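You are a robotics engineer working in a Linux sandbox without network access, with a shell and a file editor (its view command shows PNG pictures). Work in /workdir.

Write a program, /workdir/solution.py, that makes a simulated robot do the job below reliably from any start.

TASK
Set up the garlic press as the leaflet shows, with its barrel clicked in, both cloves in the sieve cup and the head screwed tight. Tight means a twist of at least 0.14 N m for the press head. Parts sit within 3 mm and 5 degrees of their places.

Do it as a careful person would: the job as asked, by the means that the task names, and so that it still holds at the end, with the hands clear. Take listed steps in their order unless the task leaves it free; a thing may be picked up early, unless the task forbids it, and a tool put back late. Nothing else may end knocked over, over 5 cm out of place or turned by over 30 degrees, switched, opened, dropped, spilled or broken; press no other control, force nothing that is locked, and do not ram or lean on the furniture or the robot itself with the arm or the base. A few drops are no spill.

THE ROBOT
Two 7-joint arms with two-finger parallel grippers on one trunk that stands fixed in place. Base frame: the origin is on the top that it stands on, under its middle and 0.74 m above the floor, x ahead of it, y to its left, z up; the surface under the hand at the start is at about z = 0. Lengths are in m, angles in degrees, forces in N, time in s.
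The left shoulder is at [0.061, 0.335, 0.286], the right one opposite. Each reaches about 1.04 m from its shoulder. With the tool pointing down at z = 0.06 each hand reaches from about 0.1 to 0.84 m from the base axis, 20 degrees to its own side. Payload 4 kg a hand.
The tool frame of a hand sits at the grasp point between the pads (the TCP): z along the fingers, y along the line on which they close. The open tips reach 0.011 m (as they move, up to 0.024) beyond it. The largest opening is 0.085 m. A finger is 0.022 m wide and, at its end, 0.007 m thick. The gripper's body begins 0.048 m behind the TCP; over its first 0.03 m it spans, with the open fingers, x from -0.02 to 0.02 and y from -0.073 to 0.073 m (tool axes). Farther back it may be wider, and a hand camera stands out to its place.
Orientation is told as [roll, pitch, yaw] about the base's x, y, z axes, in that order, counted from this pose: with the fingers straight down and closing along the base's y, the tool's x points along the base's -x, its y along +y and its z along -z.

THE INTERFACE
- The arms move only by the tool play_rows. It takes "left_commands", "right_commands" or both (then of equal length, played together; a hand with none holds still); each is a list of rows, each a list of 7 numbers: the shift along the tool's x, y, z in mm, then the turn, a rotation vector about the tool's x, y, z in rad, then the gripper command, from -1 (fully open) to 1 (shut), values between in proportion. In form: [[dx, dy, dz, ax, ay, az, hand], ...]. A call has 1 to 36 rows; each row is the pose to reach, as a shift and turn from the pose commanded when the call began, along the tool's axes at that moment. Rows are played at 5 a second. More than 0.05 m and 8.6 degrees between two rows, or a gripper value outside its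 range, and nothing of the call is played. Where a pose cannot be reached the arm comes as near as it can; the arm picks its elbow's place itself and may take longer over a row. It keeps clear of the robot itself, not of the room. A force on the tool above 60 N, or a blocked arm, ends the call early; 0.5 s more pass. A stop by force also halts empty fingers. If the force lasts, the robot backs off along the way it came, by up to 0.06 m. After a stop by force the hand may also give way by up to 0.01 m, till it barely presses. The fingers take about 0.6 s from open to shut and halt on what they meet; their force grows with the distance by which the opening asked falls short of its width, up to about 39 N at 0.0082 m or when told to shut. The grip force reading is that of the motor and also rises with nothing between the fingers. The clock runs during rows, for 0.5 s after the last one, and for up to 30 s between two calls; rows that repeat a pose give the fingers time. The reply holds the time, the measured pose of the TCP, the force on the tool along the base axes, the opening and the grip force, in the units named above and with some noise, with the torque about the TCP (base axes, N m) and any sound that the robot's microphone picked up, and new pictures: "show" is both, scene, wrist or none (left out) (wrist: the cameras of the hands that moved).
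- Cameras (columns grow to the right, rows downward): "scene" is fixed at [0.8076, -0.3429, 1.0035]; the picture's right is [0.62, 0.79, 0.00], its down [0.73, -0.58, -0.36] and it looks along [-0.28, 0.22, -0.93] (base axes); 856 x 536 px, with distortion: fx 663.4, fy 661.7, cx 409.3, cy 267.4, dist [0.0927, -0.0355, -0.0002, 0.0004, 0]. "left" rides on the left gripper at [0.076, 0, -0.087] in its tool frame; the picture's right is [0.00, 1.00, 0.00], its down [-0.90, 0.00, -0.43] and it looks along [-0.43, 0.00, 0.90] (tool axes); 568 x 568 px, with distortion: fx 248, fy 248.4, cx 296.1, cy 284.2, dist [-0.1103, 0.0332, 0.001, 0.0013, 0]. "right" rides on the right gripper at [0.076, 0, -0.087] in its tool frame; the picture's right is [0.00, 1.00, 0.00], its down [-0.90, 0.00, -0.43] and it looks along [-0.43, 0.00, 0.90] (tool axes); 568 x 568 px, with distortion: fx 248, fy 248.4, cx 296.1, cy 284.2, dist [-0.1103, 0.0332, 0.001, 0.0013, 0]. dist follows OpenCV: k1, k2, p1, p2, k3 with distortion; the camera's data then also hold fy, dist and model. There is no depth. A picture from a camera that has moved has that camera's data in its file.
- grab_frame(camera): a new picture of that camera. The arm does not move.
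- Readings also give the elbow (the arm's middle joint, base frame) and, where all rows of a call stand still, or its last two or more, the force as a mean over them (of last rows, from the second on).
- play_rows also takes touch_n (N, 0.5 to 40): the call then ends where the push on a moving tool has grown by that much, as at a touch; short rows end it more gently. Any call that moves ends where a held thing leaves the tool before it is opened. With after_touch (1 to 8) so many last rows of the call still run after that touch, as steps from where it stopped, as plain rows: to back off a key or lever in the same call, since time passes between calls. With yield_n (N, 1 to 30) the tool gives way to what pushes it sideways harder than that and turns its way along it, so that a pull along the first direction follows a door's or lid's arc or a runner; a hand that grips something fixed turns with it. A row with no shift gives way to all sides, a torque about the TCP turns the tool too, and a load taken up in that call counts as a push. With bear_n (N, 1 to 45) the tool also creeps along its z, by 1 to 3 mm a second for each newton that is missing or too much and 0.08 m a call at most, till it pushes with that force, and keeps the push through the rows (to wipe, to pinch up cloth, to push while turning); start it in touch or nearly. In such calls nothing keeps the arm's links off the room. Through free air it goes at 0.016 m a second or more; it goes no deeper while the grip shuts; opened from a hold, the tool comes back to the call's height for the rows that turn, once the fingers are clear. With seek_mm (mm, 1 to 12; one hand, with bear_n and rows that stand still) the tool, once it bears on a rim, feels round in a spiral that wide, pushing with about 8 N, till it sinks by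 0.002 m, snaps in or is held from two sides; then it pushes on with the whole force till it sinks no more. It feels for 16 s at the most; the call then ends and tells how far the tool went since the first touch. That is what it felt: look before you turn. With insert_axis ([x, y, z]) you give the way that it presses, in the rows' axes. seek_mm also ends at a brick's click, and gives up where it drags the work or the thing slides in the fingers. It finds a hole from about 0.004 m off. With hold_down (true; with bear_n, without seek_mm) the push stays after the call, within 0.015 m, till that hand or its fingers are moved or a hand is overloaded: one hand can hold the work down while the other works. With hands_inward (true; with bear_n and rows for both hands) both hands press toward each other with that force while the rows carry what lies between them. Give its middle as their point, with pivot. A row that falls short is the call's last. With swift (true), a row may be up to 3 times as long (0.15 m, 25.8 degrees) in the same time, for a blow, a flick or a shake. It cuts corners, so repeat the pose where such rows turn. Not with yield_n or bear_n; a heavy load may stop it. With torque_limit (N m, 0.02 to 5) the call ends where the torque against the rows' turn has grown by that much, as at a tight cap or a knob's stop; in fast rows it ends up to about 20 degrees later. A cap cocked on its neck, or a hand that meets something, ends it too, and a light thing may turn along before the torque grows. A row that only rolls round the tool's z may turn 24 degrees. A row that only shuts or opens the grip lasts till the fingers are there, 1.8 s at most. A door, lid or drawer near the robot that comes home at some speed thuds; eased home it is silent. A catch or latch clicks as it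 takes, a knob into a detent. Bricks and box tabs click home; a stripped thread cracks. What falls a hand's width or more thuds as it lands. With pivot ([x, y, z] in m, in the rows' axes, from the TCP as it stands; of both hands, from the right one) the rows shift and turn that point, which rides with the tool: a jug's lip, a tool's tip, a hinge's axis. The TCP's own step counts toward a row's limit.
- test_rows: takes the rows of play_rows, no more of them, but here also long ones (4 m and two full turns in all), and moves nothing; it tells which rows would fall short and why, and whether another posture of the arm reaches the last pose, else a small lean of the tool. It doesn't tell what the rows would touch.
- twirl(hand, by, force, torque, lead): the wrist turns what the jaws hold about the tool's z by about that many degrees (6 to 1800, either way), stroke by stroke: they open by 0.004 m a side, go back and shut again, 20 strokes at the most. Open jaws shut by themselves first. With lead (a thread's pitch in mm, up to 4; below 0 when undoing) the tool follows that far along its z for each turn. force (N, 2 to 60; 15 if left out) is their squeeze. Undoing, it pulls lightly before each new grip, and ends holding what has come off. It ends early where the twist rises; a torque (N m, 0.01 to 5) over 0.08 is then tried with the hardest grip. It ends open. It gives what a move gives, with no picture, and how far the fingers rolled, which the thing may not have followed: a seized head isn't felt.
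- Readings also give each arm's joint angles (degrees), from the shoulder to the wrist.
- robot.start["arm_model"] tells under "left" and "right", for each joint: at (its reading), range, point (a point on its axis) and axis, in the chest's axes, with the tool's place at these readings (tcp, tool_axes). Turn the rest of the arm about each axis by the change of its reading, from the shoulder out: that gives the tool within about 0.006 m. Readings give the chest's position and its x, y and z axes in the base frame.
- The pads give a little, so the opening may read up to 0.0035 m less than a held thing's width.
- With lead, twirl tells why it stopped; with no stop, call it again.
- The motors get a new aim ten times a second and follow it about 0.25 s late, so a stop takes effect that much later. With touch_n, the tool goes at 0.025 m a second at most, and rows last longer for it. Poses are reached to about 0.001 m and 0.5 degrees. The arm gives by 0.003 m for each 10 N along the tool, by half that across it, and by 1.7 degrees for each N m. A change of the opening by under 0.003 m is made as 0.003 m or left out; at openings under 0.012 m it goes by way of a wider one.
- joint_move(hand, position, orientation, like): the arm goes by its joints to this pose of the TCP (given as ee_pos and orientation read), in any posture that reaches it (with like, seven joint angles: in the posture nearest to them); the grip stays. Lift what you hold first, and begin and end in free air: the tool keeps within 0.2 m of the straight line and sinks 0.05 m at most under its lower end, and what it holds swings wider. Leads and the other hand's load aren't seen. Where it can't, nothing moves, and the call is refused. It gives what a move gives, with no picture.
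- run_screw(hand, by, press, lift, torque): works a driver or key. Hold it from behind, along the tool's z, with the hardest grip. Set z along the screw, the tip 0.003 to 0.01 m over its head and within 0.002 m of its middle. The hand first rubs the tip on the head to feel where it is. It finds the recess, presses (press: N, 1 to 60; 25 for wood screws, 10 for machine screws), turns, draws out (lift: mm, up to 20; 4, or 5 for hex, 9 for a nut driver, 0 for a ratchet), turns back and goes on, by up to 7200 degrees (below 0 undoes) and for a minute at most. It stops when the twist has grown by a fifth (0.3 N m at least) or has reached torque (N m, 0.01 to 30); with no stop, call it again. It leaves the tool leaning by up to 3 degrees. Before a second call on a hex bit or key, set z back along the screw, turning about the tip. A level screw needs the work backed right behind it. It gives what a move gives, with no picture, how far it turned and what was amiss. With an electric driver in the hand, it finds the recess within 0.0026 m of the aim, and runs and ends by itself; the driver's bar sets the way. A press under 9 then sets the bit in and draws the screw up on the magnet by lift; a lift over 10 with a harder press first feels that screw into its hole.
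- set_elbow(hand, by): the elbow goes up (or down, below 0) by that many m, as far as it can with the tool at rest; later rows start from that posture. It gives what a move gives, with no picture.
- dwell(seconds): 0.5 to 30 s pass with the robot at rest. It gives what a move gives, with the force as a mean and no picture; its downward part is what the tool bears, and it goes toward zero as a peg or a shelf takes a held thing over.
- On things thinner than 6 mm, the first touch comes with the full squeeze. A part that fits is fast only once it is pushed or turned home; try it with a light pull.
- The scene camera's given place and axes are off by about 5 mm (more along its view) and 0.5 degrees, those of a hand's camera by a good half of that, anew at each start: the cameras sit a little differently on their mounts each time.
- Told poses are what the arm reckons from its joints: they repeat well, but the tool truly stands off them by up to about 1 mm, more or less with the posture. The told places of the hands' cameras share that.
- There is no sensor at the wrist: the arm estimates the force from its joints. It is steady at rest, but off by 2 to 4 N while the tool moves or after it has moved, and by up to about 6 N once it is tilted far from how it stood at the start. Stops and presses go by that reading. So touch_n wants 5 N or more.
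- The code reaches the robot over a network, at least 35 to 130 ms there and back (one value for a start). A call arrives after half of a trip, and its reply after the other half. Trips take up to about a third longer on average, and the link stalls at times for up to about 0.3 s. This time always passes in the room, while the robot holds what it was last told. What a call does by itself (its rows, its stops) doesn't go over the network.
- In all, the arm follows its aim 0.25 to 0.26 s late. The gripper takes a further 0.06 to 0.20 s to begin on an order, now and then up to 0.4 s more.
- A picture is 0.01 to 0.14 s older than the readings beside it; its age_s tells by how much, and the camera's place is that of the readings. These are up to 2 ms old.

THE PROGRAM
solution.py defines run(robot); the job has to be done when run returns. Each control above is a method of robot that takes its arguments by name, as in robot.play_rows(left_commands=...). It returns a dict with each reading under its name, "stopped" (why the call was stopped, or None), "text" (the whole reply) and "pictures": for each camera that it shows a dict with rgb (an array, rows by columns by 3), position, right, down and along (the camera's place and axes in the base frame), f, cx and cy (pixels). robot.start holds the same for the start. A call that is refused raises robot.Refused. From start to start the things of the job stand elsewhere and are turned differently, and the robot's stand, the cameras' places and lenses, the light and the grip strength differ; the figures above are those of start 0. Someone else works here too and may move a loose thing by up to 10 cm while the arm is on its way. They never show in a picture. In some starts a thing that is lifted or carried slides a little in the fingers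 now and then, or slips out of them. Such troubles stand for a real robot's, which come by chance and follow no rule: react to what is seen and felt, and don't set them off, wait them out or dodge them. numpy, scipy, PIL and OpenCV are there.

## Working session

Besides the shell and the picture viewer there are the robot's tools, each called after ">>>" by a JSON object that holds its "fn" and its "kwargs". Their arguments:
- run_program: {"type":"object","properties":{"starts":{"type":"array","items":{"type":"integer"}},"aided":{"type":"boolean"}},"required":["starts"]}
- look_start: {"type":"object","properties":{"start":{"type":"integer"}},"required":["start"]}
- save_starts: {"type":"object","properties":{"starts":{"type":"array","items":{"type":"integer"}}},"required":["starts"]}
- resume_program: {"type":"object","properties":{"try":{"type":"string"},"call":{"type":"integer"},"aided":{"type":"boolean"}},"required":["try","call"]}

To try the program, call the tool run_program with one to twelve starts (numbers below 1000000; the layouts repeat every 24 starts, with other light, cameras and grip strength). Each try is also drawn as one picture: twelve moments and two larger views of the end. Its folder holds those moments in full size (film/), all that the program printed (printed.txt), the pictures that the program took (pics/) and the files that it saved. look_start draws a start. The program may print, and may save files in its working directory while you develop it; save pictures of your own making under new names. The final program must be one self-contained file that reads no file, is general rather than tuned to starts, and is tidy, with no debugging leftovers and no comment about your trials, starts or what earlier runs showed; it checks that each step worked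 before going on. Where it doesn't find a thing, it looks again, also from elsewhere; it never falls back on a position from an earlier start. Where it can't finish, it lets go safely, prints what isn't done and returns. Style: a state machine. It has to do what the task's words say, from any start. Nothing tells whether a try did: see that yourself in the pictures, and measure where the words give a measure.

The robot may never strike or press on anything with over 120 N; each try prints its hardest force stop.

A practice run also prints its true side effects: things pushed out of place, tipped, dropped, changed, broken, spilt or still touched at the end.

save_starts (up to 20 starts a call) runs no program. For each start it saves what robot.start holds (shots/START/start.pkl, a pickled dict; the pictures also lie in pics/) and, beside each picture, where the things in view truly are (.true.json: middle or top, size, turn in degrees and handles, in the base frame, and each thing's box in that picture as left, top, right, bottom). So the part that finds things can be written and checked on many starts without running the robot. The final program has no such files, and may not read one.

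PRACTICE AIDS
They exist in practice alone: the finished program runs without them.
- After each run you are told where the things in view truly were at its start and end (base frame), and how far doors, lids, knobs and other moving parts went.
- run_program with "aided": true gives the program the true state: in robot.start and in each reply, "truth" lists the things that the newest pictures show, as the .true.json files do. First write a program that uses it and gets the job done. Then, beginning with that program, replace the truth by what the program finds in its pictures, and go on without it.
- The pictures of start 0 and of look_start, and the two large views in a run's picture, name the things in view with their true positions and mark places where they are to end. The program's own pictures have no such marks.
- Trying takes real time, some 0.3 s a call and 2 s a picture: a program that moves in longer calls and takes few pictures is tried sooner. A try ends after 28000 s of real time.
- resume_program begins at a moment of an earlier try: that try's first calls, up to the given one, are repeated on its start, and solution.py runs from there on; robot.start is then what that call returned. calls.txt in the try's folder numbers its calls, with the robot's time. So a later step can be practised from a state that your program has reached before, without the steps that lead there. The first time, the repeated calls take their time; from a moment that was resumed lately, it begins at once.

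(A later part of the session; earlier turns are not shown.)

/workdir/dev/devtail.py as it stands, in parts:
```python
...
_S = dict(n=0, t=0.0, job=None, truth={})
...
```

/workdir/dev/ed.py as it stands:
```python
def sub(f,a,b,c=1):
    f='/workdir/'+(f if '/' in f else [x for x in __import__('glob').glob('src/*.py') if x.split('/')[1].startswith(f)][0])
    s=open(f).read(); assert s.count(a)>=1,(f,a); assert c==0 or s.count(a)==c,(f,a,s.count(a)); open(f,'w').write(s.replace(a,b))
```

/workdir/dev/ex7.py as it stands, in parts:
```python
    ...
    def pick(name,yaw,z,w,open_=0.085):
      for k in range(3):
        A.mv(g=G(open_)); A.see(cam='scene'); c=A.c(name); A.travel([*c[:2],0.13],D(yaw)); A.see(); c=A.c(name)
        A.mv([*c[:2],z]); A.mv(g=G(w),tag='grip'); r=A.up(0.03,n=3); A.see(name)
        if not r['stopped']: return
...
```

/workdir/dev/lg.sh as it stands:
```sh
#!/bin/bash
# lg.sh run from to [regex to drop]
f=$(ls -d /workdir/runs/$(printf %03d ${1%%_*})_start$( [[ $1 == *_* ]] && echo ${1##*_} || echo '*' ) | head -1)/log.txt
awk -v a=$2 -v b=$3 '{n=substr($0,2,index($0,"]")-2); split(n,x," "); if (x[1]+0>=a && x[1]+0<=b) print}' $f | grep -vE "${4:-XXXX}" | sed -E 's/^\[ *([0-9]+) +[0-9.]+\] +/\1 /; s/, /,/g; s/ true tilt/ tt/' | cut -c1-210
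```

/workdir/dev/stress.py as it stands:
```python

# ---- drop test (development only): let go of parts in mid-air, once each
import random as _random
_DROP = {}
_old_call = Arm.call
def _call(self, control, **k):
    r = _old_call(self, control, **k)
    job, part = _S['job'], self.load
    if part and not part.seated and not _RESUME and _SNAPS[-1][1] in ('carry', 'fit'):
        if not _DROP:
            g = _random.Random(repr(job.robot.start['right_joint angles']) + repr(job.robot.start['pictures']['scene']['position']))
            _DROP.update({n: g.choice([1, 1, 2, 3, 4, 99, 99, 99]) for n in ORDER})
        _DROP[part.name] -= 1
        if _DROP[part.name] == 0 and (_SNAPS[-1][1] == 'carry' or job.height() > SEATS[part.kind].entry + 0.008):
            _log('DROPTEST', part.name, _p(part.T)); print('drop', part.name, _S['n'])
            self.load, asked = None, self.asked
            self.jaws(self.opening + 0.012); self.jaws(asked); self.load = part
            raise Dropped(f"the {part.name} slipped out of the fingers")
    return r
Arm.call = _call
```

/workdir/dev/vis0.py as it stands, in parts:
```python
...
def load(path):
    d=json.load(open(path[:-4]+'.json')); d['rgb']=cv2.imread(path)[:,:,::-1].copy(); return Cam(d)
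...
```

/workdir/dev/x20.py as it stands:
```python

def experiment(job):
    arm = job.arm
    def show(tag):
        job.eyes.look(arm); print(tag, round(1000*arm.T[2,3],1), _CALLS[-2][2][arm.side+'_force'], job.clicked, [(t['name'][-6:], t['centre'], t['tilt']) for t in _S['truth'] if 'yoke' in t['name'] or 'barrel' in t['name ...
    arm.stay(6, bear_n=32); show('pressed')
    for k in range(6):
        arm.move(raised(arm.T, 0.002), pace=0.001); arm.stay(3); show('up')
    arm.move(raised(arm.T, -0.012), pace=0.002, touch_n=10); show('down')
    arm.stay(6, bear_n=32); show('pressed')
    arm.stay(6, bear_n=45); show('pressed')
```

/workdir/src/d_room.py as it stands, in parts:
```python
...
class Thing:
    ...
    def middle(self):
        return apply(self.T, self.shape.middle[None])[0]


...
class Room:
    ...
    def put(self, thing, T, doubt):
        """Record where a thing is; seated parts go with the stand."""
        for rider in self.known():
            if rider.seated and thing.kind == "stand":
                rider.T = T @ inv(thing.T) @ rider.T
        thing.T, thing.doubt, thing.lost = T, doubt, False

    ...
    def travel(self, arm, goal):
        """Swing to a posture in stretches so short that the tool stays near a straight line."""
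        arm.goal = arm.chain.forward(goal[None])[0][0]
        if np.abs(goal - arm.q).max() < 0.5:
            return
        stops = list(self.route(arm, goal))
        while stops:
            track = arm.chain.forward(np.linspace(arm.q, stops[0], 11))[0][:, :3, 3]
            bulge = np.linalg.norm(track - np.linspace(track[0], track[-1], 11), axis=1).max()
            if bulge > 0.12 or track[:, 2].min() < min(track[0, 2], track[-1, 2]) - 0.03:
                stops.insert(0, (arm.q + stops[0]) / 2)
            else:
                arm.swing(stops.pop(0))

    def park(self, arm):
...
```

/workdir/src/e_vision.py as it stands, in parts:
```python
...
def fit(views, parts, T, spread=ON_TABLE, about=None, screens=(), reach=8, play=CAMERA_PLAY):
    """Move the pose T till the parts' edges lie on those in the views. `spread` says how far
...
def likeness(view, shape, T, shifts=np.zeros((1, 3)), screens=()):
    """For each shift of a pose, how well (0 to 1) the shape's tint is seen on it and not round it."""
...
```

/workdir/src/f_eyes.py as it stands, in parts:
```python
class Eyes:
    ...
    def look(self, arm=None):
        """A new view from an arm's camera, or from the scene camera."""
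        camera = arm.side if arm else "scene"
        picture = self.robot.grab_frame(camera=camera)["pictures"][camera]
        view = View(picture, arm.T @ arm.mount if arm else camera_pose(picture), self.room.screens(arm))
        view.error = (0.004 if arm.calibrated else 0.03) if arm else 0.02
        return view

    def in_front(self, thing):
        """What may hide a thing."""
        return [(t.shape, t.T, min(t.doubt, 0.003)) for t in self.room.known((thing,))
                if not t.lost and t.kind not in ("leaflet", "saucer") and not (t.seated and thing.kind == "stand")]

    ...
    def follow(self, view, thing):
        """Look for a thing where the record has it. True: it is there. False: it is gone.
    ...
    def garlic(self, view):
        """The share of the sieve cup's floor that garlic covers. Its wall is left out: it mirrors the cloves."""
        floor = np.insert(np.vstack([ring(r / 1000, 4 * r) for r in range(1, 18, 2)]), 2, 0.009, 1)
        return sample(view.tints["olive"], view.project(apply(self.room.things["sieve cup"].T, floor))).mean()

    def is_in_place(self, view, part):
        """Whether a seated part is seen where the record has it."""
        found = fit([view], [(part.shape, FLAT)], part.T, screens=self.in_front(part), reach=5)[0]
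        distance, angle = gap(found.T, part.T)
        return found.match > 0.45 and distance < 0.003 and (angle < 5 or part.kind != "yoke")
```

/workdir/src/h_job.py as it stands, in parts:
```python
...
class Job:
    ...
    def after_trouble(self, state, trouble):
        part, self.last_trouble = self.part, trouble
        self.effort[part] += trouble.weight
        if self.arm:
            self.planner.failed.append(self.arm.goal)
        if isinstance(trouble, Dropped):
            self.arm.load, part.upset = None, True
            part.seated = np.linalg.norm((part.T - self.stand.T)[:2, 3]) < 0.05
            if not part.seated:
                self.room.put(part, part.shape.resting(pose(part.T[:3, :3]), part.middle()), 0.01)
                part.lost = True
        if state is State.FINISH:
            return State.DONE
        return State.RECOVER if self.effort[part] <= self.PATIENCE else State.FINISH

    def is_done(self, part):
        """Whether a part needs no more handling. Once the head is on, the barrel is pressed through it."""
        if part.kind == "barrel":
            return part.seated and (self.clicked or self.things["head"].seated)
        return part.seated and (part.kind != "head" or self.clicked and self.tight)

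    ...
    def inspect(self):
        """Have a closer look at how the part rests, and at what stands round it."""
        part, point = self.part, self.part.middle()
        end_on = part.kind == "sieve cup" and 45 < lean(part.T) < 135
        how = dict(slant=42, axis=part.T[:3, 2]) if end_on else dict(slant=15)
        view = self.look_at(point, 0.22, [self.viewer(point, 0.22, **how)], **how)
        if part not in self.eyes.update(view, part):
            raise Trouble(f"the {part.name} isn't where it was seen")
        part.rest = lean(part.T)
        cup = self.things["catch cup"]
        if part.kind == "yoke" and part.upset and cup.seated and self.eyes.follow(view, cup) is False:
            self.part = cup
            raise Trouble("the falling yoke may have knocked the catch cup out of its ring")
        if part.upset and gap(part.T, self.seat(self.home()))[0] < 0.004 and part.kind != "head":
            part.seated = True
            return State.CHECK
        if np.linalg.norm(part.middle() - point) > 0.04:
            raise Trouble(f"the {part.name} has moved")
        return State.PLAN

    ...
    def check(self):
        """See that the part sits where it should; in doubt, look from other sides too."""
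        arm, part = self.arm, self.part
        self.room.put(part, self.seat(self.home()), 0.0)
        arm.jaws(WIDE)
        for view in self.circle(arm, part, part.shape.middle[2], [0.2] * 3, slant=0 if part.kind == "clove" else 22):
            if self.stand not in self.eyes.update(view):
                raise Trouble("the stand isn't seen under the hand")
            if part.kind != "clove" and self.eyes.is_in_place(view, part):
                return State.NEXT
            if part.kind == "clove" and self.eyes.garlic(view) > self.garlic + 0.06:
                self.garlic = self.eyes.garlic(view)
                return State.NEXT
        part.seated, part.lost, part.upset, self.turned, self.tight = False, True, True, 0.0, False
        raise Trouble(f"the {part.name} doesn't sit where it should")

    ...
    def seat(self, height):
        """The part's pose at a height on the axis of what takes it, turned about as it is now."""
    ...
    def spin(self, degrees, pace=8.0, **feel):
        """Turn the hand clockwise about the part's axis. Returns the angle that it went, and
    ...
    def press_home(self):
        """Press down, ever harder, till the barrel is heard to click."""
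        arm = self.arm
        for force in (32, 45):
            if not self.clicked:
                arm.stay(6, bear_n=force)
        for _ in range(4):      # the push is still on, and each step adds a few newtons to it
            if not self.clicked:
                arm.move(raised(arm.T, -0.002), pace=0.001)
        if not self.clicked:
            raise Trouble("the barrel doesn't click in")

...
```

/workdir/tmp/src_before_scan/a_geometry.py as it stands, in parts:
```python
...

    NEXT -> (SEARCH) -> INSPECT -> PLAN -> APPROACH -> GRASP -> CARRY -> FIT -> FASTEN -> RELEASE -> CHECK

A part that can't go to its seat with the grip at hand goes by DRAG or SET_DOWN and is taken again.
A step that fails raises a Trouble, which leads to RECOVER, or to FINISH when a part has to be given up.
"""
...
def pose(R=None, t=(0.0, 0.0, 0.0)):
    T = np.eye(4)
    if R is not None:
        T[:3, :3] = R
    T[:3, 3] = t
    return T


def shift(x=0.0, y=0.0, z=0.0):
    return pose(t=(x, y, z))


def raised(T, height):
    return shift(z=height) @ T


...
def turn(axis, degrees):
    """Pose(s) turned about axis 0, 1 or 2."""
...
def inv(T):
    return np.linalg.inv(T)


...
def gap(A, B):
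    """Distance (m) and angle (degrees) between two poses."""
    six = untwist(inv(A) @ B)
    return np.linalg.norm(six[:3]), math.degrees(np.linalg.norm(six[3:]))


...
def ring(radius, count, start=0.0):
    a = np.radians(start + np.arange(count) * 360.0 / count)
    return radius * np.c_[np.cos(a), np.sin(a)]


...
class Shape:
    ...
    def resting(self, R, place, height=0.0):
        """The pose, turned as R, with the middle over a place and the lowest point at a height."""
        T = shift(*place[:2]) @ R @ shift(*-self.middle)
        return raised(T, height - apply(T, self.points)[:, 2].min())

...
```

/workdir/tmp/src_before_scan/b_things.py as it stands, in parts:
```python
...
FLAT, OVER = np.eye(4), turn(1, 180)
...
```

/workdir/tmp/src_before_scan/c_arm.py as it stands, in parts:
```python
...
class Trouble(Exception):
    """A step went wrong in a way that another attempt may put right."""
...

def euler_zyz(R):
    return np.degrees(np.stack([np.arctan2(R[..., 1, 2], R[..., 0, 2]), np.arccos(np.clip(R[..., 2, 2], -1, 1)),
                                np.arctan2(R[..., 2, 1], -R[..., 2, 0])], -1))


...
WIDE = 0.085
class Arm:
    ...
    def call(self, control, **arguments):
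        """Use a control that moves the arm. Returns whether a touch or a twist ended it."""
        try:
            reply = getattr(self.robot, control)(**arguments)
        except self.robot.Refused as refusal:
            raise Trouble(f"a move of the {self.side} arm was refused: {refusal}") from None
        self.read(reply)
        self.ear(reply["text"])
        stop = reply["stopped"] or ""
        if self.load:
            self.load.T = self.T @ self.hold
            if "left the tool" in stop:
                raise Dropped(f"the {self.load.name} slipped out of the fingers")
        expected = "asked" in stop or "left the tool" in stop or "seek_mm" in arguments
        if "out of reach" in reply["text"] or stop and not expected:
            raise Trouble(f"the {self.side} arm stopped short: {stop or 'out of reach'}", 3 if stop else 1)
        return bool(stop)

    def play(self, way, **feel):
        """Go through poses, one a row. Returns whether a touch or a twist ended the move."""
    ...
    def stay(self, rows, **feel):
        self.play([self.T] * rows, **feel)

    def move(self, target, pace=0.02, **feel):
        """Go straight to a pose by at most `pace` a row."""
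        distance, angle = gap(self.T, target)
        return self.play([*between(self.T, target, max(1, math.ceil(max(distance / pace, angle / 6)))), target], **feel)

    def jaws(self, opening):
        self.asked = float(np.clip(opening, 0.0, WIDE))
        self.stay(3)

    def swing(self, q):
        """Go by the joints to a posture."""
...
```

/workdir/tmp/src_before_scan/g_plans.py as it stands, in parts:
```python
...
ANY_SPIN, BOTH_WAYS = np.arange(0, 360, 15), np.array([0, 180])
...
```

```bash
cd /workdir && cp -r src tmp/src_ctx13 && cat > tmp/e.py <<'E'
from ed import sub
sub('a',"""    NEXT -> (SEARCH) -> INSPECT -> PLAN -> APPROACH -> GRASP -> CARRY -> FIT -> FASTEN -> RELEASE -> CHECK

A part that can't go to its seat with the grip at hand goes by DRAG or SET_DOWN and is taken again.
""","""    NEXT -> INSPECT -> PLAN -> APPROACH -> GRASP -> CARRY -> FIT -> FASTEN -> RELEASE -> CHECK

A part that isn't where it was seen is looked for in SEARCH, or in SCAN if it may have fallen on the stand.
A part that can't go to its seat with the grip at hand goes by DRAG or SET_DOWN and is taken again.
""")
sub('f','''        found = fit([view], [(part.shape, FLAT)], part.T, screens=self.in_front(part), reach=5)[0]
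        distance, angle = gap(found.T, part.T)
        return found.match > 0.45 and distance < 0.003 and (angle < 5 or part.kind != "yoke")
''','''        screens = self.in_front(part)
        found = fit([view], [(part.shape, FLAT)], part.T, screens=screens, reach=5)[0]
        distance, angle = gap(found.T, part.T)
        return (found.match > 0.45 and likeness(view, part.shape, found.T, screens=screens)[0] > 0.2
                and distance < 0.003 and (angle < 5 or part.kind != "yoke"))
''')
sub('h','''                self.room.put(part, part.shape.resting(pose(part.T[:3, :3]), part.middle()), 0.01)
                part.lost = True
''','''                self.room.put(part, part.shape.resting(pose(part.T[:3, :3]), part.middle()), 0.01)
                self.lose(part)
''')
sub('h','''    def is_done(self, part):''','''    def lose(self, part):
        """Note that a part has gone astray. A falling yoke may have knocked the catch cup out of its ring."""
        part.seated, part.lost, part.upset = False, True, True
        cup = self.things["catch cup"]
        if part.kind == "yoke" and np.linalg.norm((part.T - self.stand.T)[:2, 3]) < 0.16:
            cup.seated, cup.upset = False, True

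    def is_done(self, part):''')
sub('h','''        cup = self.things["catch cup"]
        if part.kind == "yoke" and part.upset and cup.seated and self.eyes.follow(view, cup) is False:
            self.part = cup
            raise Trouble("the falling yoke may have knocked the catch cup out of its ring")
''','')
sub('h','''        """See that the part sits where it should; in doubt, look from other sides too."""
        arm, part = self.arm, self.part
''','''        """See that the part sits where it should; in doubt, look from other sides too. A clove's shadow
        looks a little like more garlic, so it takes more to believe that a second one has fallen in."""
        arm, part = self.arm, self.part
        enough = self.garlic + (0.11 if part.upset and self.garlic else 0.06)
''')
sub('h','self.eyes.garlic(view) > self.garlic + 0.06:','self.eyes.garlic(view) > enough:')
sub('h','''        part.seated, part.lost, part.upset, self.turned, self.tight = False, True, True, 0.0, False
''','''        self.turned, self.tight = 0.0, False
        self.lose(part)
''')
sub('h','for _ in range(4):      # the push','for _ in range(3):      # the push')
sub('h','''raise Trouble("the barrel doesn't click in")''','''raise Trouble("the barrel doesn't click in", 4)''')
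sub('c','''def euler_zyz(R):''','''class Refusal(Trouble):
    """The robot has refused a move."""


def euler_zyz(R):''')
sub('c','raise Trouble(f"a move of the {self.side} arm was refused','raise Refusal(f"a move of the {self.side} arm was refused')
sub('d','''        """Swing to a posture in stretches so short that the tool stays near a straight line."""''',
'''        """Swing to a posture in stretches so short that the tool stays near a straight line.
        A stretch that the robot refuses is halved."""''')
sub('d','''            if bulge > 0.12 or track[:, 2].min() < min(track[0, 2], track[-1, 2]) - 0.03:
                stops.insert(0, (arm.q + stops[0]) / 2)
            else:
                arm.swing(stops.pop(0))
''','''            if bulge < 0.12 and track[:, 2].min() > min(track[0, 2], track[-1, 2]) - 0.03:
                try:
                    arm.swing(stops[0])
                    del stops[0]
                    continue
                except Refusal:
                    if np.abs(stops[0] - arm.q).max() < 8:
                        raise
            stops.insert(0, (arm.q + stops[0]) / 2)
''')
E
dev/py tmp/e.py && python dev/build.py resume 61_7 138 carry && grep -n "Refus" dev/*.py | head
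```

```text
resume 061_start7 138 carry
2391 lines
dev/devtail.py:23:        s.r, s.start, s.Refused = robot, _RESUME['start'] if _RESUME else robot.start, robot.Refused
dev/devtail.py:31:            except s.Refused as e:
dev/ik0.py:29:    except A.robot.Refused as e: print('REFUSED',np.round(p,3),np.round(q),e); return False
dev/lib.py:29:    class Refused(Exception): pass
```

>>> {"fn": "resume_program", "kwargs": {"try": "061_start7", "call": 138, "aided": true}}

```text
start 7: the program ran to its end; ended at 965 s after 308 calls; force stops 1, the hardest at 68 N; side effects: press head is still touched; picture: runs/063_start7/film.png
truly, at the start (base frame, m): press stand middle [0.219, 0.022, 0.044], turned 13.0 degrees; steel catch cup middle [0.364, 0.113, 0.016], turned -87.0 degrees; press yoke middle [0.472, -0.241, 0.005], turned -80.0 degrees; steel sieve cup middle [0.143, -0.265, 0.022], turned -84.0 degrees; plump garlic clove middle [0.217, 0.242, 0.011], turned -113.0 degrees; plump garlic clove middle [0.206, 0.206, 0.011], turned -97.0 degrees; brass barrel middle [0.088, -0.108, 0.029], turned 113.0 degrees; press head middle [0.234, -0.136, 0.027], turned 107.0 degrees; leaflet middle [0.553, 0.112, 0.133], turned -99.0 degrees; white saucer middle [0.211, 0.222, 0.008], turned -106.0 degrees
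truly, at the end (base frame, m): press stand middle [0.219, 0.022, 0.044], turned 13.0 degrees; steel catch cup middle [0.219, 0.022, 0.031], turned -179.0 degrees; press yoke middle [0.219, 0.022, 0.075], turned -167.0 degrees; brass barrel middle [0.219, 0.022, 0.087], turned 132.0 degrees; press head middle [0.219, 0.022, 0.14], turned 12.0 degrees; white saucer middle [0.211, 0.222, 0.008], turned -106.0 degrees; leaflet middle [0.553, 0.112, 0.133], turned -99.0 degrees
366:fasten: the barrel doesn't click in
385:fasten: the barrel doesn't click in
405:fasten: the barrel doesn't click in
424:fasten: the barrel doesn't click in
443:fasten: the barrel doesn't click in
444:finish: the left arm stopped short: stopped in row 1 (left hand): the force on the tool passed its limit at 68 N (the readings are from after the stop); the commanded pose is now the measured one
Not done: the barrel is not clicked in. Last trouble: the left arm stopped short: stopped in row 1 (left hand): the force on the tool passed its limit at 68 N (the readings are from after the stop); the commanded pose is now the measured one
calls 444 robot 964s cpu 92s wall 709s
```

```bash
cd /workdir; grep -nE "REFUSED|TROUBLE|heard" runs/063_start7/log.txt | sed -E 's/, /,/g' | cut -c1-230 | head -30; dev/lg.sh 63_7 325 368 'follow|search|pic ' | cut -c1-200 | head -60
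```

```text
4:[140  402.4]    REFUSED joint_move it found no way there; nothing moved
6:[141  405.1]    REFUSED joint_move it found no way there; nothing moved
122:[205  525.5]     play_ l 6 {'bear_n': 32} [219.3,20.7,105.8] [0.0,0.0,94.1] F [-4.1,6.2,31.5] Mz -0.18 w 0.0465 47.0 q7 25.3  heard: snap
381:[352  802.4]     play_ l 19 {'bear_n': 8,'torque_limit': 0.6} [218.6,21.3,130.1] [-0.1,-0.3,57.5] F [-1.9,0.2,9.0] Mz -0.07 w 0.0537 46.2 q7 43.7  heard: pop
401:[366  824.6] TROUBLE fasten Trouble("the barrel doesn't click in")
433:[385  855.9] TROUBLE fasten Trouble("the barrel doesn't click in")
466:[405  896.0] TROUBLE fasten Trouble("the barrel doesn't click in")
498:[424  928.2] TROUBLE fasten Trouble("the barrel doesn't click in")
530:[443  963.6] TROUBLE fasten Trouble("the barrel doesn't click in")
533:[444  964.5] TROUBLE finish Trouble('the left arm stopped short: stopped in row 1 (left hand): the force on the tool passed its limit at 68 N (the readings are from after the stop); the commanded pose is now the measured one')
325 play_ l 5 {'touch_n': 8} [218.2,21.4,134.5] [-0.2,0.1,14.2] F [1.0,-0.9,4.7] Mz -0.13 w 0.054 46.8 q7 103.0 
325 STATE FASTEN head
326 play_ l 3  [218.1,21.6,134.4] [-0.4,0.1,14.2] F [-1.9,-0.6,2.3] Mz -0.16 w 0.0849 0.0 q7 103.1 
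327 play_ l 2  [217.6,21.1,150.8] [0.3,0.0,14.2] F [-0.9,-0.8,0.6] Mz -0.23 w 0.0849 0.1 q7 102.4 
328 play_ l 24  [219.3,22.8,150.8] [0.5,0.0,-165.8] F [-2.0,0.1,0.4] Mz -0.04 w 0.0849 0.0 q7 -55.5 
329 play_ l 2 {'touch_n': 9} [218.8,21.1,134.3] [-0.1,0.1,-165.8] F [-1.4,-0.2,1.6] Mz -0.06 w 0.0849 0.0 q7 -54.1 
330 play_ l 3  [218.6,21.6,134.4] [-0.1,0.1,-165.8] F [-1.4,0.4,1.7] Mz -0.08 w 0.054 46.4 q7 -54.1 
331 play_ l 24 {'bear_n': 8,'torque_limit': 0.6} [219.0,21.7,133.5] [0.0,0.1,14.4] F [-1.9,1.9,7.8] Mz 0.01 w 0.054 46.1 q7 96.9 
332 in_hand True m0.85 s0.71 M3.5 m0.83 s0.68 M3.3 vs nominal [   0.6   -0.4    0.2    0.2   -0.2 -179.9] (218.5,21.3,108.0) lean0.1 yaw-165.7   ERR[-0.5 -0.8  0. ] tt0 yaw-166.0
333 play_ l 3  [219.0,21.7,133.5] [0.0,0.1,14.4] F [-1.0,-0.2,0.5] Mz 0.0 w 0.0849 0.1 q7 96.8 
334 play_ l 2  [218.5,21.8,148.4] [-0.1,0.1,14.4] F [-1.9,-0.2,1.0] Mz -0.14 w 0.0849 0.0 q7 97.3 
335 play_ l 24  [219.0,20.5,148.6] [0.0,0.2,-165.9] F [-0.4,0.9,0.9] Mz -0.21 w 0.0849 0.0 q7 -62.3 
336 play_ l 2 {'touch_n': 9} [218.3,22.6,133.0] [-0.5,-0.2,-165.4] F [-1.2,0.8,1.9] Mz -0.18 w 0.0849 0.1 q7 -60.9 
337 play_ l 3  [218.3,21.8,133.5] [-0.2,-0.1,-165.4] F [0.5,0.0,1.2] Mz -0.17 w 0.054 46.6 q7 -61.0 
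338 play_ l 24 {'bear_n': 8,'torque_limit': 0.6} [219.0,22.1,132.6] [-0.1,0.0,14.4] F [-2.1,1.5,8.7] Mz -0.04 w 0.054 46.6 q7 90.6 
339 in_hand True m0.84 s0.71 M3.4 m0.81 s0.70 M3.2 vs nominal [ 0.7 -0.4  0.3 -0.2  0.1  1. ] (218.4,21.6,107.1) lean0.1 yaw13.4   ERR[-0.6 -0.4  0.1] tt0 yaw14.0
340 play_ l 3  [219.0,22.1,132.6] [-0.2,0.0,14.4] F [-1.6,0.2,0.8] Mz -0.08 w 0.0849 0.0 q7 90.6 
341 play_ l 2  [218.9,22.4,147.8] [-0.2,0.0,14.5] F [-1.5,0.8,0.4] Mz -0.13 w 0.0849 0.0 q7 91.7 
342 play_ l 24  [217.7,20.2,148.0] [0.1,-0.1,-165.3] F [-2.0,-0.3,0.7] Mz -0.11 w 0.0849 0.1 q7 -68.1 
343 play_ l 2 {'touch_n': 9} [219.2,22.4,132.1] [-0.2,0.3,-167.0] F [-3.3,-1.1,1.1] Mz -0.17 w 0.0849 0.1 q7 -66.0 
344 play_ l 3  [219.4,22.0,132.4] [-0.1,0.3,-167.0] F [-3.3,-1.3,1.3] Mz -0.14 w 0.0537 46.1 q7 -66.0 
345 play_ l 24 {'bear_n': 8,'torque_limit': 0.6} [218.2,21.8,131.5] [-0.1,0.4,13.1] F [0.0,2.2,8.0] Mz -0.17 w 0.0537 46.6 q7 85.7 
346 in_hand True m0.85 s0.70 M3.4 m0.80 s0.68 M3.1 vs nominal [ -0.4  -0.3   0.2  -0.5   0.2 178.7] (218.6,21.6,106.1) lean0.1 yaw-165.6   ERR[-0.4 -0.4  0.1] tt0 yaw-166.0
347 play_ l 3  [218.2,21.8,131.4] [-0.1,0.4,13.1] F [-0.6,-0.2,2.5] Mz -0.18 w 0.0849 0.0 q7 85.7 
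348 play_ l 2  [217.2,21.3,147.4] [-0.2,0.4,13.1] F [-0.4,-0.9,0.4] Mz -0.17 w 0.0852 0.0 q7 87.1 
349 play_ l 24  [220.3,21.5,147.4] [-0.5,0.4,-166.9] F [-3.1,-0.8,1.2] Mz -0.16 w 0.0852 0.0 q7 -72.2 
350 play_ l 2 {'touch_n': 9} [219.0,22.1,130.7] [0.0,-0.3,-165.8] F [-1.4,0.3,1.9] Mz -0.13 w 0.0849 0.1 q7 -70.5 
351 play_ l 3  [219.0,21.8,131.1] [0.0,-0.3,-165.8] F [-1.4,-0.2,2.2] Mz -0.15 w 0.0537 46.2 q7 -70.5 
352 play_ l 19 {'bear_n': 8,'torque_limit': 0.6} [218.6,21.3,130.1] [-0.1,-0.3,57.5] F [-1.9,0.2,9.0] Mz -0.07 w 0.0537 46.2 q7 43.7  heard: pop
353 in_hand True m0.82 s0.70 M3.3 m0.80 s0.67 M3.0 vs nominal [-0.1 -0.3 -0.   0.   0.3 -0.6] (218.9,21.2,104.9) lean0.1 yaw58.1   ERR[-0.2  0.2 -0.1] tt0 yaw58.0
354 play_ l 7 {'bear_n': 8,'torque_limit': 1.3} [218.6,21.3,130.0] [0.0,-0.3,42.7] F [-1.5,-0.1,7.6] Mz -0.24 w 0.0537 46.9 q7 55.7 
355 in_hand True m0.85 s0.70 M3.5 m0.83 s0.70 M3.4 vs nominal [ 0.1 -0.4 -0.2 -0.   0.3 -0.3] (218.8,21.0,105.0) lean0.0 yaw43.0   ERR[-0.2 -0.  -0. ] tt0 yaw43.0
356 play_ l 7 {'bear_n': 8,'torque_limit': 1.3} [218.6,21.3,129.9] [-0.1,-0.3,27.8] F [-0.8,1.2,8.1] Mz 0.0 w 0.0537 46.2 q7 67.7 
357 in_hand True m0.86 s0.70 M3.6 m0.85 s0.70 M3.5 vs nominal [ 0.3 -0.4 -0.4 -0.   0.3 -0.2] (218.5,20.8,105.1) lean0.1 yaw28.0   ERR[-0.5 -0.1  0.1] tt0 yaw28.0
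358 play_ l 7 {'bear_n': 8,'torque_limit': 1.3} [218.8,21.5,129.9] [0.0,-0.4,12.9] F [-0.2,3.2,9.3] Mz 0.27 w 0.0537 46.1 q7 79.6 
359 in_hand True m0.85 s0.70 M3.5 m0.84 s0.70 M3.4 vs nominal [ 0.5 -0.4 -0.6 -0.   0.3  0.1] (218.4,21.0,105.3) lean0.1 yaw12.8   ERR[-0.6 -0.   0.3] tt0 yaw13.0
360 play_ l 7 {'bear_n': 8,'torque_limit': 1.3} [218.4,21.7,128.3] [0.2,-0.3,-1.7] F [-2.7,2.4,7.1] Mz 0.37 w 0.054 47.4 q7 90.9 
361 in_hand True m0.79 s0.67 M2.9 m0.49 s0.70 M1.4 vs nominal [ -0.2  -0.3  -1.2   0.    0.3 -13.7] (218.6,21.5,104.3) lean0.1 yaw12.0   ERR[-0.4 -0.6 -0.7] tt0 yaw11.0
362 play_ l 6 {'bear_n': 32} [218.7,21.5,126.5] [0.3,-0.6,-2.7] F [-3.3,8.2,31.0] Mz -0.11 w 0.0537 46.7 q7 91.1 
363 play_ l 6 {'bear_n': 45} [218.7,21.5,126.2] [0.3,-0.6,-2.7] F [-5.5,10.2,46.3] Mz -0.09 w 0.0537 46.8 q7 91.1 
364 play_ l 3  [218.7,21.5,126.2] [0.3,-0.6,-2.7] F [-5.6,10.8,48.8] Mz -0.08 w 0.0537 47.0 q7 91.1 
365 play_ l 3  [218.7,21.5,126.1] [0.3,-0.6,-2.7] F [-5.7,11.9,54.0] Mz -0.08 w 0.0537 47.3 q7 91.1 
366 play_ l 4  [218.7,21.4,126.1] [0.3,-0.6,-2.8] F [-5.9,13.0,59.3] Mz -0.08 w 0.0537 46.7 q7 91.1 
366 TROUBLE fasten Trouble("the barrel doesn't click in")
366 STATE RECOVER head
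366 STATE RELEASE head
367 play_ l 3  [218.7,21.9,128.0] [0.3,-0.5,-2.8] F [-1.5,-0.1,2.1] Mz -0.15 w 0.0699 0.0 q7 91.3 
368 play_ l 4  [217.4,21.3,163.7] [0.2,-0.6,-2.8] F [-1.6,0.0,0.4] Mz -0.21 w 0.0699 0.1 q7 95.4 
368 STATE CHECK head
```

```bash
cd /workdir && for f in runs/0*/log.txt; do if grep -q "heard.*pop" $f; then echo "== $f"; grep -E "heard" $f | grep -E "snap|pop" | sed -E 's/^\[ *([0-9]+) +[0-9.]+\] +/\1 /; s/, /,/g' | cut -c1-190; fi; done; echo; ls runs/0*/log.txt | wc -l; grep -l "CHECK head" runs/0*/log.txt | wc -l
```

```text
== runs/025_start1/log.txt
205 play_ r 36 {'bear_n': 8,'torque_limit': 0.6} [455.6,-222.3,135.5] [-0.1,-0.8,-52.5] F [5.4,-13.7,9.4] Mz -0.05 w 0.0536 36.7 q7 -176.4  right hand out of reach,approached as far as the a
== runs/049_start122/log.txt
275 play_ l 18 {'bear_n': 8,'torque_limit': 0.6} [195.6,-42.3,133.2] [-0.2,-0.1,-26.2] F [0.3,0.8,6.0] Mz 0.21 w 0.0537 48.4 q7 111.0  heard: pop
277 play_ l 3  [195.5,-42.2,133.2] [-0.2,-0.1,-26.2] F [0.2,-1.0,0.3] Mz 0.18 w 0.0847 0.1 q7 111.1  heard: snap
== runs/055_start133/log.txt
86 play_ r 6 {'bear_n': 45} [533.6,-229.9,105.7] [0.0,0.6,-149.1] F [-14.1,-2.2,43.5] Mz 0.06 w 0.0464 37.6 q7 14.1  heard: snap
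246 play_ r 24 {'bear_n': 8,'torque_limit': 0.6} [532.1,-230.9,130.6] [0.2,0.1,64.4] F [-5.6,-4.1,10.3] Mz 0.16 w 0.054 37.6 q7 -105.5  heard: pop
250 play_ r 3  [532.0,-230.9,130.4] [0.2,0.1,49.4] F [1.9,-3.6,-1.4] Mz 0.0 w 0.0851 0.0 q7 -118.1  heard: snap
== runs/063_start7/log.txt
205 play_ l 6 {'bear_n': 32} [219.3,20.7,105.8] [0.0,0.0,94.1] F [-4.1,6.2,31.5] Mz -0.18 w 0.0465 47.0 q7 25.3  heard: snap
352 play_ l 19 {'bear_n': 8,'torque_limit': 0.6} [218.6,21.3,130.1] [-0.1,-0.3,57.5] F [-1.9,0.2,9.0] Mz -0.07 w 0.0537 46.2 q7 43.7  heard: pop

113
76
```

```bash
cd /workdir && dev/lg.sh 63_7 186 212 'follow|search|pic ' | cut -c1-200 | head -50; grep -h "heard" runs/0*/log.txt | sed 's/.*heard/heard/' | sort | uniq -c | sort -rn | head -20
```

```text
186 play_ l 3  [87.9,-107.0,139.5] [0.2,-0.1,75.1] F [-0.7,-0.6,0.4] Mz -0.04 w 0.0624 0.1 q7 18.6 
187 play_ l 2  [87.8,-107.4,139.7] [-0.3,0.1,75.1] F [-1.1,-0.8,0.6] Mz 0.0 w 0.0624 0.0 q7 18.1 
189 play_ l 4  [87.6,-107.9,88.9] [0.2,-0.2,74.6] F [-1.5,0.1,1.2] Mz -0.11 w 0.0624 0.0 q7 18.6 
190 STATE GRASP barrel
191 play_ l 2  [87.9,-108.2,76.9] [0.0,0.3,75.2] F [0.3,-1.2,1.4] Mz -0.14 w 0.0624 0.0 q7 18.1 
192 play_ l 3 {'touch_n': 9} [88.9,-108.6,49.3] [-0.2,-0.2,75.2] F [-1.4,-1.1,1.8] Mz -0.14 w 0.0624 0.0 q7 17.5 
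193 play_ l 3  [88.5,-108.6,49.3] [-0.3,-0.1,75.2] F [-1.4,-1.1,1.8] Mz -0.15 w 0.0468 46.5 q7 17.4 
194 play_ l 4  [88.8,-108.1,84.7] [-0.3,-0.2,75.2] F [-0.6,-1.1,-1.5] Mz -0.09 w 0.0468 46.7 q7 17.4 
194 STATE CARRY barrel
195 joint l 0  [88.9,-107.4,119.7] [-0.2,-0.2,75.2] F [-1.0,-0.9,-2.5] Mz -0.14 w 0.0468 46.6 q7 17.3 
196 joint l 0  [220.0,21.8,164.7] [-0.1,-0.2,72.8] F [-0.3,-1.4,0.2] Mz -0.1 w 0.0468 47.5 q7 43.6 
196 STATE FIT barrel
197 in_hand True m0.80 s0.77 M7.4 m0.76 s0.76 M6.8 vs nominal [-0.3  0.   0.   0.   0.1 -0. ] (220.2,22.2,115.4) lean0.1 yaw-2.2   ERR[0.1 0.1 0.4] tt0 yaw111.0
198 play_ l 4  [218.7,21.5,142.7] [0.1,0.2,72.3] F [-1.3,-0.6,-0.6] Mz -0.2 w 0.0468 46.8 q7 44.4 
199 in_hand True m0.81 s0.77 M7.6 m0.80 s0.76 M7.4 vs nominal [-0.3  0.   0.   0.   0.1 -0. ] (218.6,21.6,93.4) lean0.3 yaw-2.7   ERR[-0.3 -0.3 -0.6] tt1 yaw111.0
200 play_ l 2  [218.4,21.8,133.4] [-0.1,-0.2,72.3] F [-0.7,0.6,-0.8] Mz -0.15 w 0.0468 46.4 q7 43.4 
201 play_ l 7 {'touch_n': 8} [219.4,20.9,118.2] [-0.1,-0.2,72.3] F [-2.1,1.5,-1.7] Mz -0.16 w 0.0468 46.1 q7 43.2 stopped in row 7 (left hand): the force on the tool changed 
202 play_ l 9 {'bear_n': 7} [219.8,20.4,118.2] [-0.2,-0.2,83.4] F [-1.5,1.1,3.4] Mz -0.1 w 0.0468 46.6 q7 33.7 
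203 play_ l 9 {'bear_n': 7} [219.8,21.5,112.5] [0.2,0.0,94.2] F [-0.9,-0.4,-0.5] Mz -0.2 w 0.0468 46.6 q7 25.5 
204 play_ l 3 {'touch_n': 15} [219.2,21.6,108.3] [0.1,0.0,94.2] F [-1.3,0.0,2.6] Mz -0.16 w 0.0468 46.5 q7 25.3 
204 STATE FASTEN barrel
205 play_ l 6 {'bear_n': 32} [219.3,20.7,105.8] [0.0,0.0,94.1] F [-4.1,6.2,31.5] Mz -0.18 w 0.0465 47.0 q7 25.3  heard: snap
205 STATE RELEASE barrel
206 play_ l 3  [219.6,20.5,105.8] [0.0,-0.1,94.2] F [-2.4,0.2,0.7] Mz -0.15 w 0.0633 0.1 q7 25.0 
207 play_ l 4  [219.2,21.6,153.4] [0.0,0.0,94.2] F [-1.1,-0.6,-0.3] Mz -0.14 w 0.0633 0.0 q7 24.3 
207 STATE CHECK barrel
208 play_ l 3  [219.1,21.6,153.3] [0.0,-0.1,94.2] F [-1.2,-0.6,-0.3] Mz -0.15 w 0.0852 0.0 q7 24.3 
209 joint l 0  [221.8,35.3,202.0] [0.0,-10.1,75.0] F [0.0,-0.1,-0.3] Mz -0.17 w 0.0849 0.0 q7 34.3 
210 measure barrel ['m0.84 s1.00 M11.6 (0.0,-0.6,0.0) lean0.0 yaw-0.0']   ERR[-0.4 -0.1  0. ] tt0 yaw133.0
210 STATE NEXT barrel
210 STATE INSPECT sieve cup
211 joint l 0  [176.8,-202.4,134.5] [0.3,19.8,60.2] F [-0.2,-0.1,1.9] Mz -0.13 w 0.0849 0.0 q7 49.0 
212 STATE PLAN sieve cup
212 plan left w40 a45 tilt45 c2.3+1.7 SEAT (218.6,21.9,88.0) lean0.0 yaw-32.8
212 STATE APPROACH sieve cup
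     89 heard: snap
     24 heard: thud
      4 heard: pop
```

```bash
cd /workdir && cat > tmp/q.py <<'E'
import pickle,glob,collections
K=collections.Counter()
for d in sorted(glob.glob('/workdir/runs/0*_start*/calls.pkl')):
    try: C=pickle.load(open(d,'rb'))
    except Exception: continue
    n=-1
    for c in C:
        if c is None: n+=1; continue
        if isinstance(c[2],str): continue
        n+=1
        for l in c[2].get('text','').splitlines():
            if 'heard' in l:
                K[c[0],l[-40:]]+=1
                if c[0]=='grab_frame' or 'pop' in l: print(d.split('/')[-2],n,c[0],l[-60:])
print(K)
C=[c for c in pickle.load(open('/workdir/runs/063_start7/calls.pkl','rb')) if c is None or not isinstance(c[2],str)]
print(C[352][2]['text']); print(C[353][2]['text'][:600]); print(C[353][2].keys())
for n in (210,332,346,353,361,370,372):
    print(n,[(t['name'][-6:],t['centre'],t['yaw'],t['tilt']) for t in C[n][2].get('truth',[]) if t['name'][-6:] in ('barrel','s yoke','s head','ve cup')])
E
python tmp/q.py
```

```text
025_start1 205 play_rows heard: pop
049_start122 275 play_rows heard: pop
055_start133 246 play_rows heard: pop
063_start7 352 play_rows heard: pop
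Counter({('play_rows', 'heard: snap'): 87, ('play_rows', 'heard: thud'): 19, ('joint_move', 'heard: thud'): 5, ('play_rows', 'heard: pop'): 4})
t: 802.4
left_ee_pos: [0.2186, 0.0213, 0.1301]
left_orientation: [-0.1, -0.3, 57.5]
left_force: [-1.9, 0.2, 9.0]
left_moment: [0.33, -0.39, -0.07]
left_gripper_width: 0.0537
left_gripper_force: 46.2
left_joint angles: [42.4, 22.8, -26.5, 119.1, 15.6, 41.4, 43.7]
left_elbow: [0.1828, 0.226, 0.6749]
right_ee_pos: [0.2978, -0.3284, 0.604]
right_orientation: [1.8, 20.1, -175.1]
right_force: [0.6, 1.4, 1.2]
right_moment: [-0.19, 0.34, -0.07]
right_gripper_width: 0.0852
right_gripper_force: 0.1
right_joint angles: [0.3, -15.1, -0.1, 65.0, 0.3, 109.9, 4.4]
right_elbow: [-0.0489, -0.336, 0.6922]
left joints allow a turn about the tool's z of: [190.0, -280.0]
chest position: [0.0002, 0.0001, 0.286]
chest axes: [[1.0, 0.0, 0.0], [0.0, 1.0, 0.0], [0.0, 0.0, 1.0]]
heard: pop
taken
dict_keys(['stopped', 'text', 'taken', 'truth', 'pictures'])
210 [('s yoke', [0.219, 0.022, 0.075], -167.0, 0), ('ve cup', [0.143, -0.265, 0.022], -84.0, 0), ('barrel', [0.219, 0.022, 0.087], 133.0, 0), ('s head', [0.234, -0.136, 0.027], 107.0, 90)]
332 [('s yoke', [0.219, 0.022, 0.075], -167.0, 0), ('ve cup', [0.219, 0.021, 0.083], -117.0, 0), ('barrel', [0.219, 0.022, 0.087], 133.0, 0), ('s head', [0.219, 0.022, 0.143], -166.0, 0)]
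346 [('s yoke', [0.219, 0.022, 0.075], -167.0, 0), ('ve cup', [0.219, 0.022, 0.083], -117.0, 0), ('barrel', [0.219, 0.022, 0.087], 133.0, 0), ('s head', [0.219, 0.022, 0.141], -166.0, 0)]
353 [('s yoke', [0.219, 0.022, 0.075], -167.0, 0), ('ve cup', [0.218, 0.021, 0.083], -118.0, 0), ('barrel', [0.219, 0.021, 0.087], 132.0, 0), ('s head', [0.219, 0.021, 0.14], 58.0, 0)]
361 [('s yoke', [0.219, 0.022, 0.075], -168.0, 0), ('ve cup', [0.219, 0.022, 0.083], -120.0, 0), ('barrel', [0.219, 0.022, 0.087], 130.0, 0), ('s head', [0.219, 0.022, 0.14], 11.0, 0)]
370 [('s yoke', [0.219, 0.022, 0.075], -168.0, 0), ('ve cup', [0.219, 0.022, 0.084], -119.0, 0), ('barrel', [0.219, 0.022, 0.088], 131.0, 0), ('s head', [0.219, 0.022, 0.141], 12.0, 0)]
372 [('s yoke', [0.219, 0.022, 0.075], -168.0, 0), ('ve cup', [0.219, 0.022, 0.084], -119.0, 0), ('barrel', [0.219, 0.022, 0.088], 131.0, 0), ('s head', [0.219, 0.022, 0.141], 12.0, 0)]
```

```bash
cd /workdir; grep -n "STATE" runs/063_start7/log.txt | awk '{print $1,$2,$3,$4,$5}' | tail -42 | head -14; dev/lg.sh 63_7 374 386 'follow|search|pic ' | cut -c1-200; dev/lg.sh 55_133 244 262 'follow|search|pic ' | cut -c1-190; dev/lg.sh 49_122 273 279 'follow|search|pic ' | cut -c1-190; ls dev/x*.py
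```

```text
310:[303 695.5] STATE RELEASE head
313:[305 698.6] STATE NEXT head
314:[305 698.6] STATE INSPECT head
320:[308 703.3] STATE PLAN head
322:[308 703.3] STATE APPROACH head
333:[314 712.0] STATE GRASP head
338:[318 718.9] STATE CARRY head
341:[320 724.3] STATE FIT head
351:[325 731.1] STATE FASTEN head
402:[366 824.6] STATE RECOVER head
403:[366 824.6] STATE RELEASE head
406:[368 828.3] STATE CHECK head
412:[371 833.1] STATE NEXT head
413:[371 833.1] STATE PLAN head
374 play_ l 2  [218.8,21.7,220.4] [-0.3,-0.1,11.3] F [-1.0,1.3,1.7] Mz -0.13 w 0.0699 0.0 q7 106.1 
376 play_ l 4  [218.6,22.2,169.6] [0.0,-0.1,10.9] F [-2.0,-1.0,1.7] Mz -0.11 w 0.0699 0.0 q7 106.2 
377 STATE GRASP head
378 play_ l 2  [219.1,21.4,158.6] [0.0,-0.1,10.9] F [-1.6,-1.0,1.4] Mz -0.12 w 0.0699 0.0 q7 106.1 
379 play_ l 3 {'touch_n': 9} [218.2,21.8,129.6] [0.0,-0.1,10.9] F [-2.3,0.7,1.9] Mz -0.2 w 0.0699 0.0 q7 105.7 
380 play_ l 3  [218.2,21.8,130.0] [0.3,0.2,10.9] F [-2.0,0.5,1.7] Mz -0.18 w 0.0537 46.6 q7 106.0 
380 STATE FASTEN head
381 play_ l 6 {'bear_n': 32} [218.4,21.5,126.4] [0.0,0.0,11.1] F [-4.0,6.4,32.5] Mz 0.07 w 0.0537 46.6 q7 105.5 
382 play_ l 6 {'bear_n': 45} [218.5,21.4,126.2] [0.0,0.0,11.1] F [-5.3,9.1,44.5] Mz 0.06 w 0.0537 46.9 q7 105.4 
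383 play_ l 4  [218.5,21.4,126.1] [0.0,0.0,11.1] F [-5.8,10.0,49.2] Mz 0.06 w 0.0537 46.8 q7 105.4 
384 play_ l 4  [218.5,21.4,126.1] [0.0,0.0,11.1] F [-6.3,11.0,54.1] Mz 0.05 w 0.0537 46.5 q7 105.4 
385 play_ l 4  [218.5,21.4,126.0] [0.0,0.0,11.1] F [-6.8,11.9,58.8] Mz 0.06 w 0.0537 46.4 q7 105.4 
385 TROUBLE fasten Trouble("the barrel doesn't click in")
385 STATE RECOVER head
385 STATE RELEASE head
386 play_ l 3  [218.6,21.5,127.8] [0.0,0.0,11.1] F [-2.0,0.1,2.6] Mz -0.1 w 0.0699 0.0 q7 105.2 
244 play_ r 2 {'touch_n': 9} [532.3,-230.1,131.4] [0.2,0.2,-115.4] F [0.9,0.4,-1.3] Mz 0.08 w 0.0851 0.1 q7 45.0 
245 play_ r 3  [532.0,-230.1,131.6] [0.2,0.1,-115.4] F [0.4,-0.4,-1.5] Mz 0.02 w 0.054 37.8 q7 45.0 
246 play_ r 24 {'bear_n': 8,'torque_limit': 0.6} [532.1,-230.9,130.6] [0.2,0.1,64.4] F [-5.6,-4.1,10.3] Mz 0.16 w 0.054 37.6 q7 -105.5  heard: pop
247 in_hand True m0.82 s0.66 M3.1 m0.82 s0.69 M3.2 vs nominal [  -0.     0.    -0.2    0.2    0.3 -180. ] (532.1,-230.9,105.6) lean0.0 yaw64.3 
248 play_ r 7 {'bear_n': 8,'torque_limit': 1.3} [532.1,-230.8,130.5] [0.2,0.2,49.4] F [-3.4,-5.6,7.1] Mz 0.03 w 0.054 37.9 q7 -118.1 
249 in_hand True m0.80 s0.66 M3.0 m0.79 s0.65 M2.9 vs nominal [   0.    -0.1   -0.2    0.2    0.3 -179.6] (532.1,-230.9,105.5) lean0.1 yaw49.0 
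250 play_ r 3  [532.0,-230.9,130.4] [0.2,0.1,49.4] F [1.9,-3.6,-1.4] Mz 0.0 w 0.0851 0.0 q7 -118.1  heard: snap
251 play_ r 2  [533.3,-230.2,144.4] [0.1,0.1,49.4] F [-0.3,0.1,-1.5] Mz -0.09 w 0.0847 0.1 q7 -118.9 
252 play_ r 24  [531.4,-229.3,143.8] [-0.2,0.4,-130.5] F [0.4,0.1,0.2] Mz 0.12 w 0.0847 0.2 q7 33.0 
253 play_ r 2 {'touch_n': 9} [532.7,-230.6,130.3] [-0.2,-0.1,-131.1] F [0.6,-0.6,-1.9] Mz 0.07 w 0.0847 0.0 q7 32.2 
254 play_ r 3  [532.2,-230.5,131.1] [-0.2,-0.2,-131.1] F [0.3,-1.2,-1.0] Mz -0.08 w 0.054 37.8 q7 32.3 
255 play_ r 7 {'bear_n': 8,'torque_limit': 1.3} [532.2,-230.6,131.0] [-0.2,-0.2,-145.8] F [-0.9,-2.3,7.3] Mz 0.29 w 0.054 37.6 q7 20.1 
256 in_hand True m0.83 s0.67 M3.2 m0.77 s0.67 M2.9 vs nominal [ 0.1 -0.2  0.4 -0.2  0.2 -0.3] (532.2,-230.4,105.4) lean0.0 yaw34.5 
257 play_ r 7 {'bear_n': 8,'torque_limit': 1.3} [532.2,-230.6,130.9] [-0.3,-0.1,-160.7] F [-0.7,-1.6,9.0] Mz 0.03 w 0.054 37.6 q7 7.8 
258 in_hand True m0.83 s0.66 M3.2 m0.83 s0.66 M3.2 vs nominal [ 0.2 -0.2  0.3 -0.2  0.2 -0.2] (532.3,-230.3,105.4) lean0.1 yaw19.5 
259 play_ r 7 {'bear_n': 8,'torque_limit': 1.3} [532.4,-230.7,130.4] [0.0,0.0,-175.3] F [-2.1,-2.5,7.1] Mz 0.31 w 0.0536 37.6 q7 -4.7 
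260 in_hand True m0.77 s0.66 M2.9 m0.69 s0.66 M2.4 vs nominal [ 0.2 -0.2  0.4 -0.2  0.2 -1.9] (532.7,-230.6,104.8) lean0.3 yaw6.6 
261 play_ r 7 {'bear_n': 8,'torque_limit': 1.3} [534.1,-230.9,128.7] [-0.2,-0.1,169.8] F [0.7,-3.5,7.8] Mz 0.44 w 0.0536 38.0 q7 -16.8 
262 in_hand True m0.66 s0.64 M2.1 m0.30 s0.66 M0.3 vs nominal [ -1.1  -0.3  -0.8  -0.2   0.2 -18.5] (533.2,-230.4,104.3) lean0.2 yaw8.3 
262 STATE RELEASE head
273 play_ l 2  [196.5,-42.4,145.9] [0.1,-0.1,106.4] F [-1.0,-1.0,-2.6] Mz 0.2 w 0.0537 48.0 q7 3.1 
274 play_ l 5 {'touch_n': 8} [195.7,-42.3,134.3] [-0.3,0.1,106.3] F [1.2,-0.7,-3.1] Mz 0.13 w 0.0537 49.1 q7 2.3 stopped in row 5 (left hand): the force on the tool changed 
274 STATE FASTEN head
275 play_ l 18 {'bear_n': 8,'torque_limit': 0.6} [195.6,-42.3,133.2] [-0.2,-0.1,-26.2] F [0.3,0.8,6.0] Mz 0.21 w 0.0537 48.4 q7 111.0  heard: pop
276 in_hand True m0.81 s0.67 M3.1 m0.81 s0.68 M3.2 vs nominal [ 0.  -0.2 -0.3  0.   0.  -0.5] (195.5,-42.6,108.3) lean0.2 yaw-25.7 
277 play_ l 3  [195.5,-42.2,133.2] [-0.2,-0.1,-26.2] F [0.2,-1.0,0.3] Mz 0.18 w 0.0847 0.1 q7 111.1  heard: snap
278 play_ l 2  [195.6,-41.9,147.5] [-0.2,-0.1,-26.2] F [0.6,0.1,-1.1] Mz 0.07 w 0.0847 0.2 q7 112.2 
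279 play_ l 24  [195.9,-43.0,147.6] [-0.4,-0.1,153.5] F [1.9,0.3,-0.6] Mz 0.04 w 0.0847 0.0 q7 -40.8 
dev/x1.py
dev/x2.py
dev/x20.py
dev/x_aside.py
```

```bash
cd /workdir && cat > dev/x21.py <<'E'

def experiment(job):
    arm = job.arm
    def tell(what):
        job.eyes.look(arm)
        T = {t['name'][-6:]: (np.round(np.array(t['centre'])*1000).astype(int).tolist(), t['yaw'], t['tilt']) for t in _S['truth'] if t['name'][-6:] in ('barrel', 's yoke', 's head', ' stand')}
        print(what, 'clicked', job.clicked, T)
    def relax():
        arm.jaws(WIDE); arm.move(raised(arm.T, 0.002)); job.part.T = job.seat(0.1055)
        arm.move(min(job.part.T @ turn(2, BOTH_WAYS) @ job.pick.grip.at, key=lambda T: gap(arm.T, T)[1])); arm.jaws(0.0)
        arm.hold = inv(arm.T) @ job.part.T
    tell('start')
    MODE = 'MODE_HERE'
    if MODE == 'back':
        for by in (2, 2, 2, 15):
            job.spin(-by, 1); tell(f'turned back {by}')
            if job.clicked: return
            arm.stay(6, bear_n=32); tell('pressed')
            if job.clicked: return
            arm.stay(3, bear_n=3)
    if MODE == 'side':
        arm.stay(6, bear_n=32); T = arm.T
        for d in [*ring(0.002, 4)]:
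            arm.play([shift(*d, 0) @ T] * 4, bear_n=32); tell(f'side {d}')
            if job.clicked: return
E
sed "s/MODE_HERE/back/" dev/x21.py > dev/x21a.py; python dev/build.py resume 63_7 380 fasten dev/x21a.py
```

```text
resume 063_start7 380 fasten
2416 lines
```

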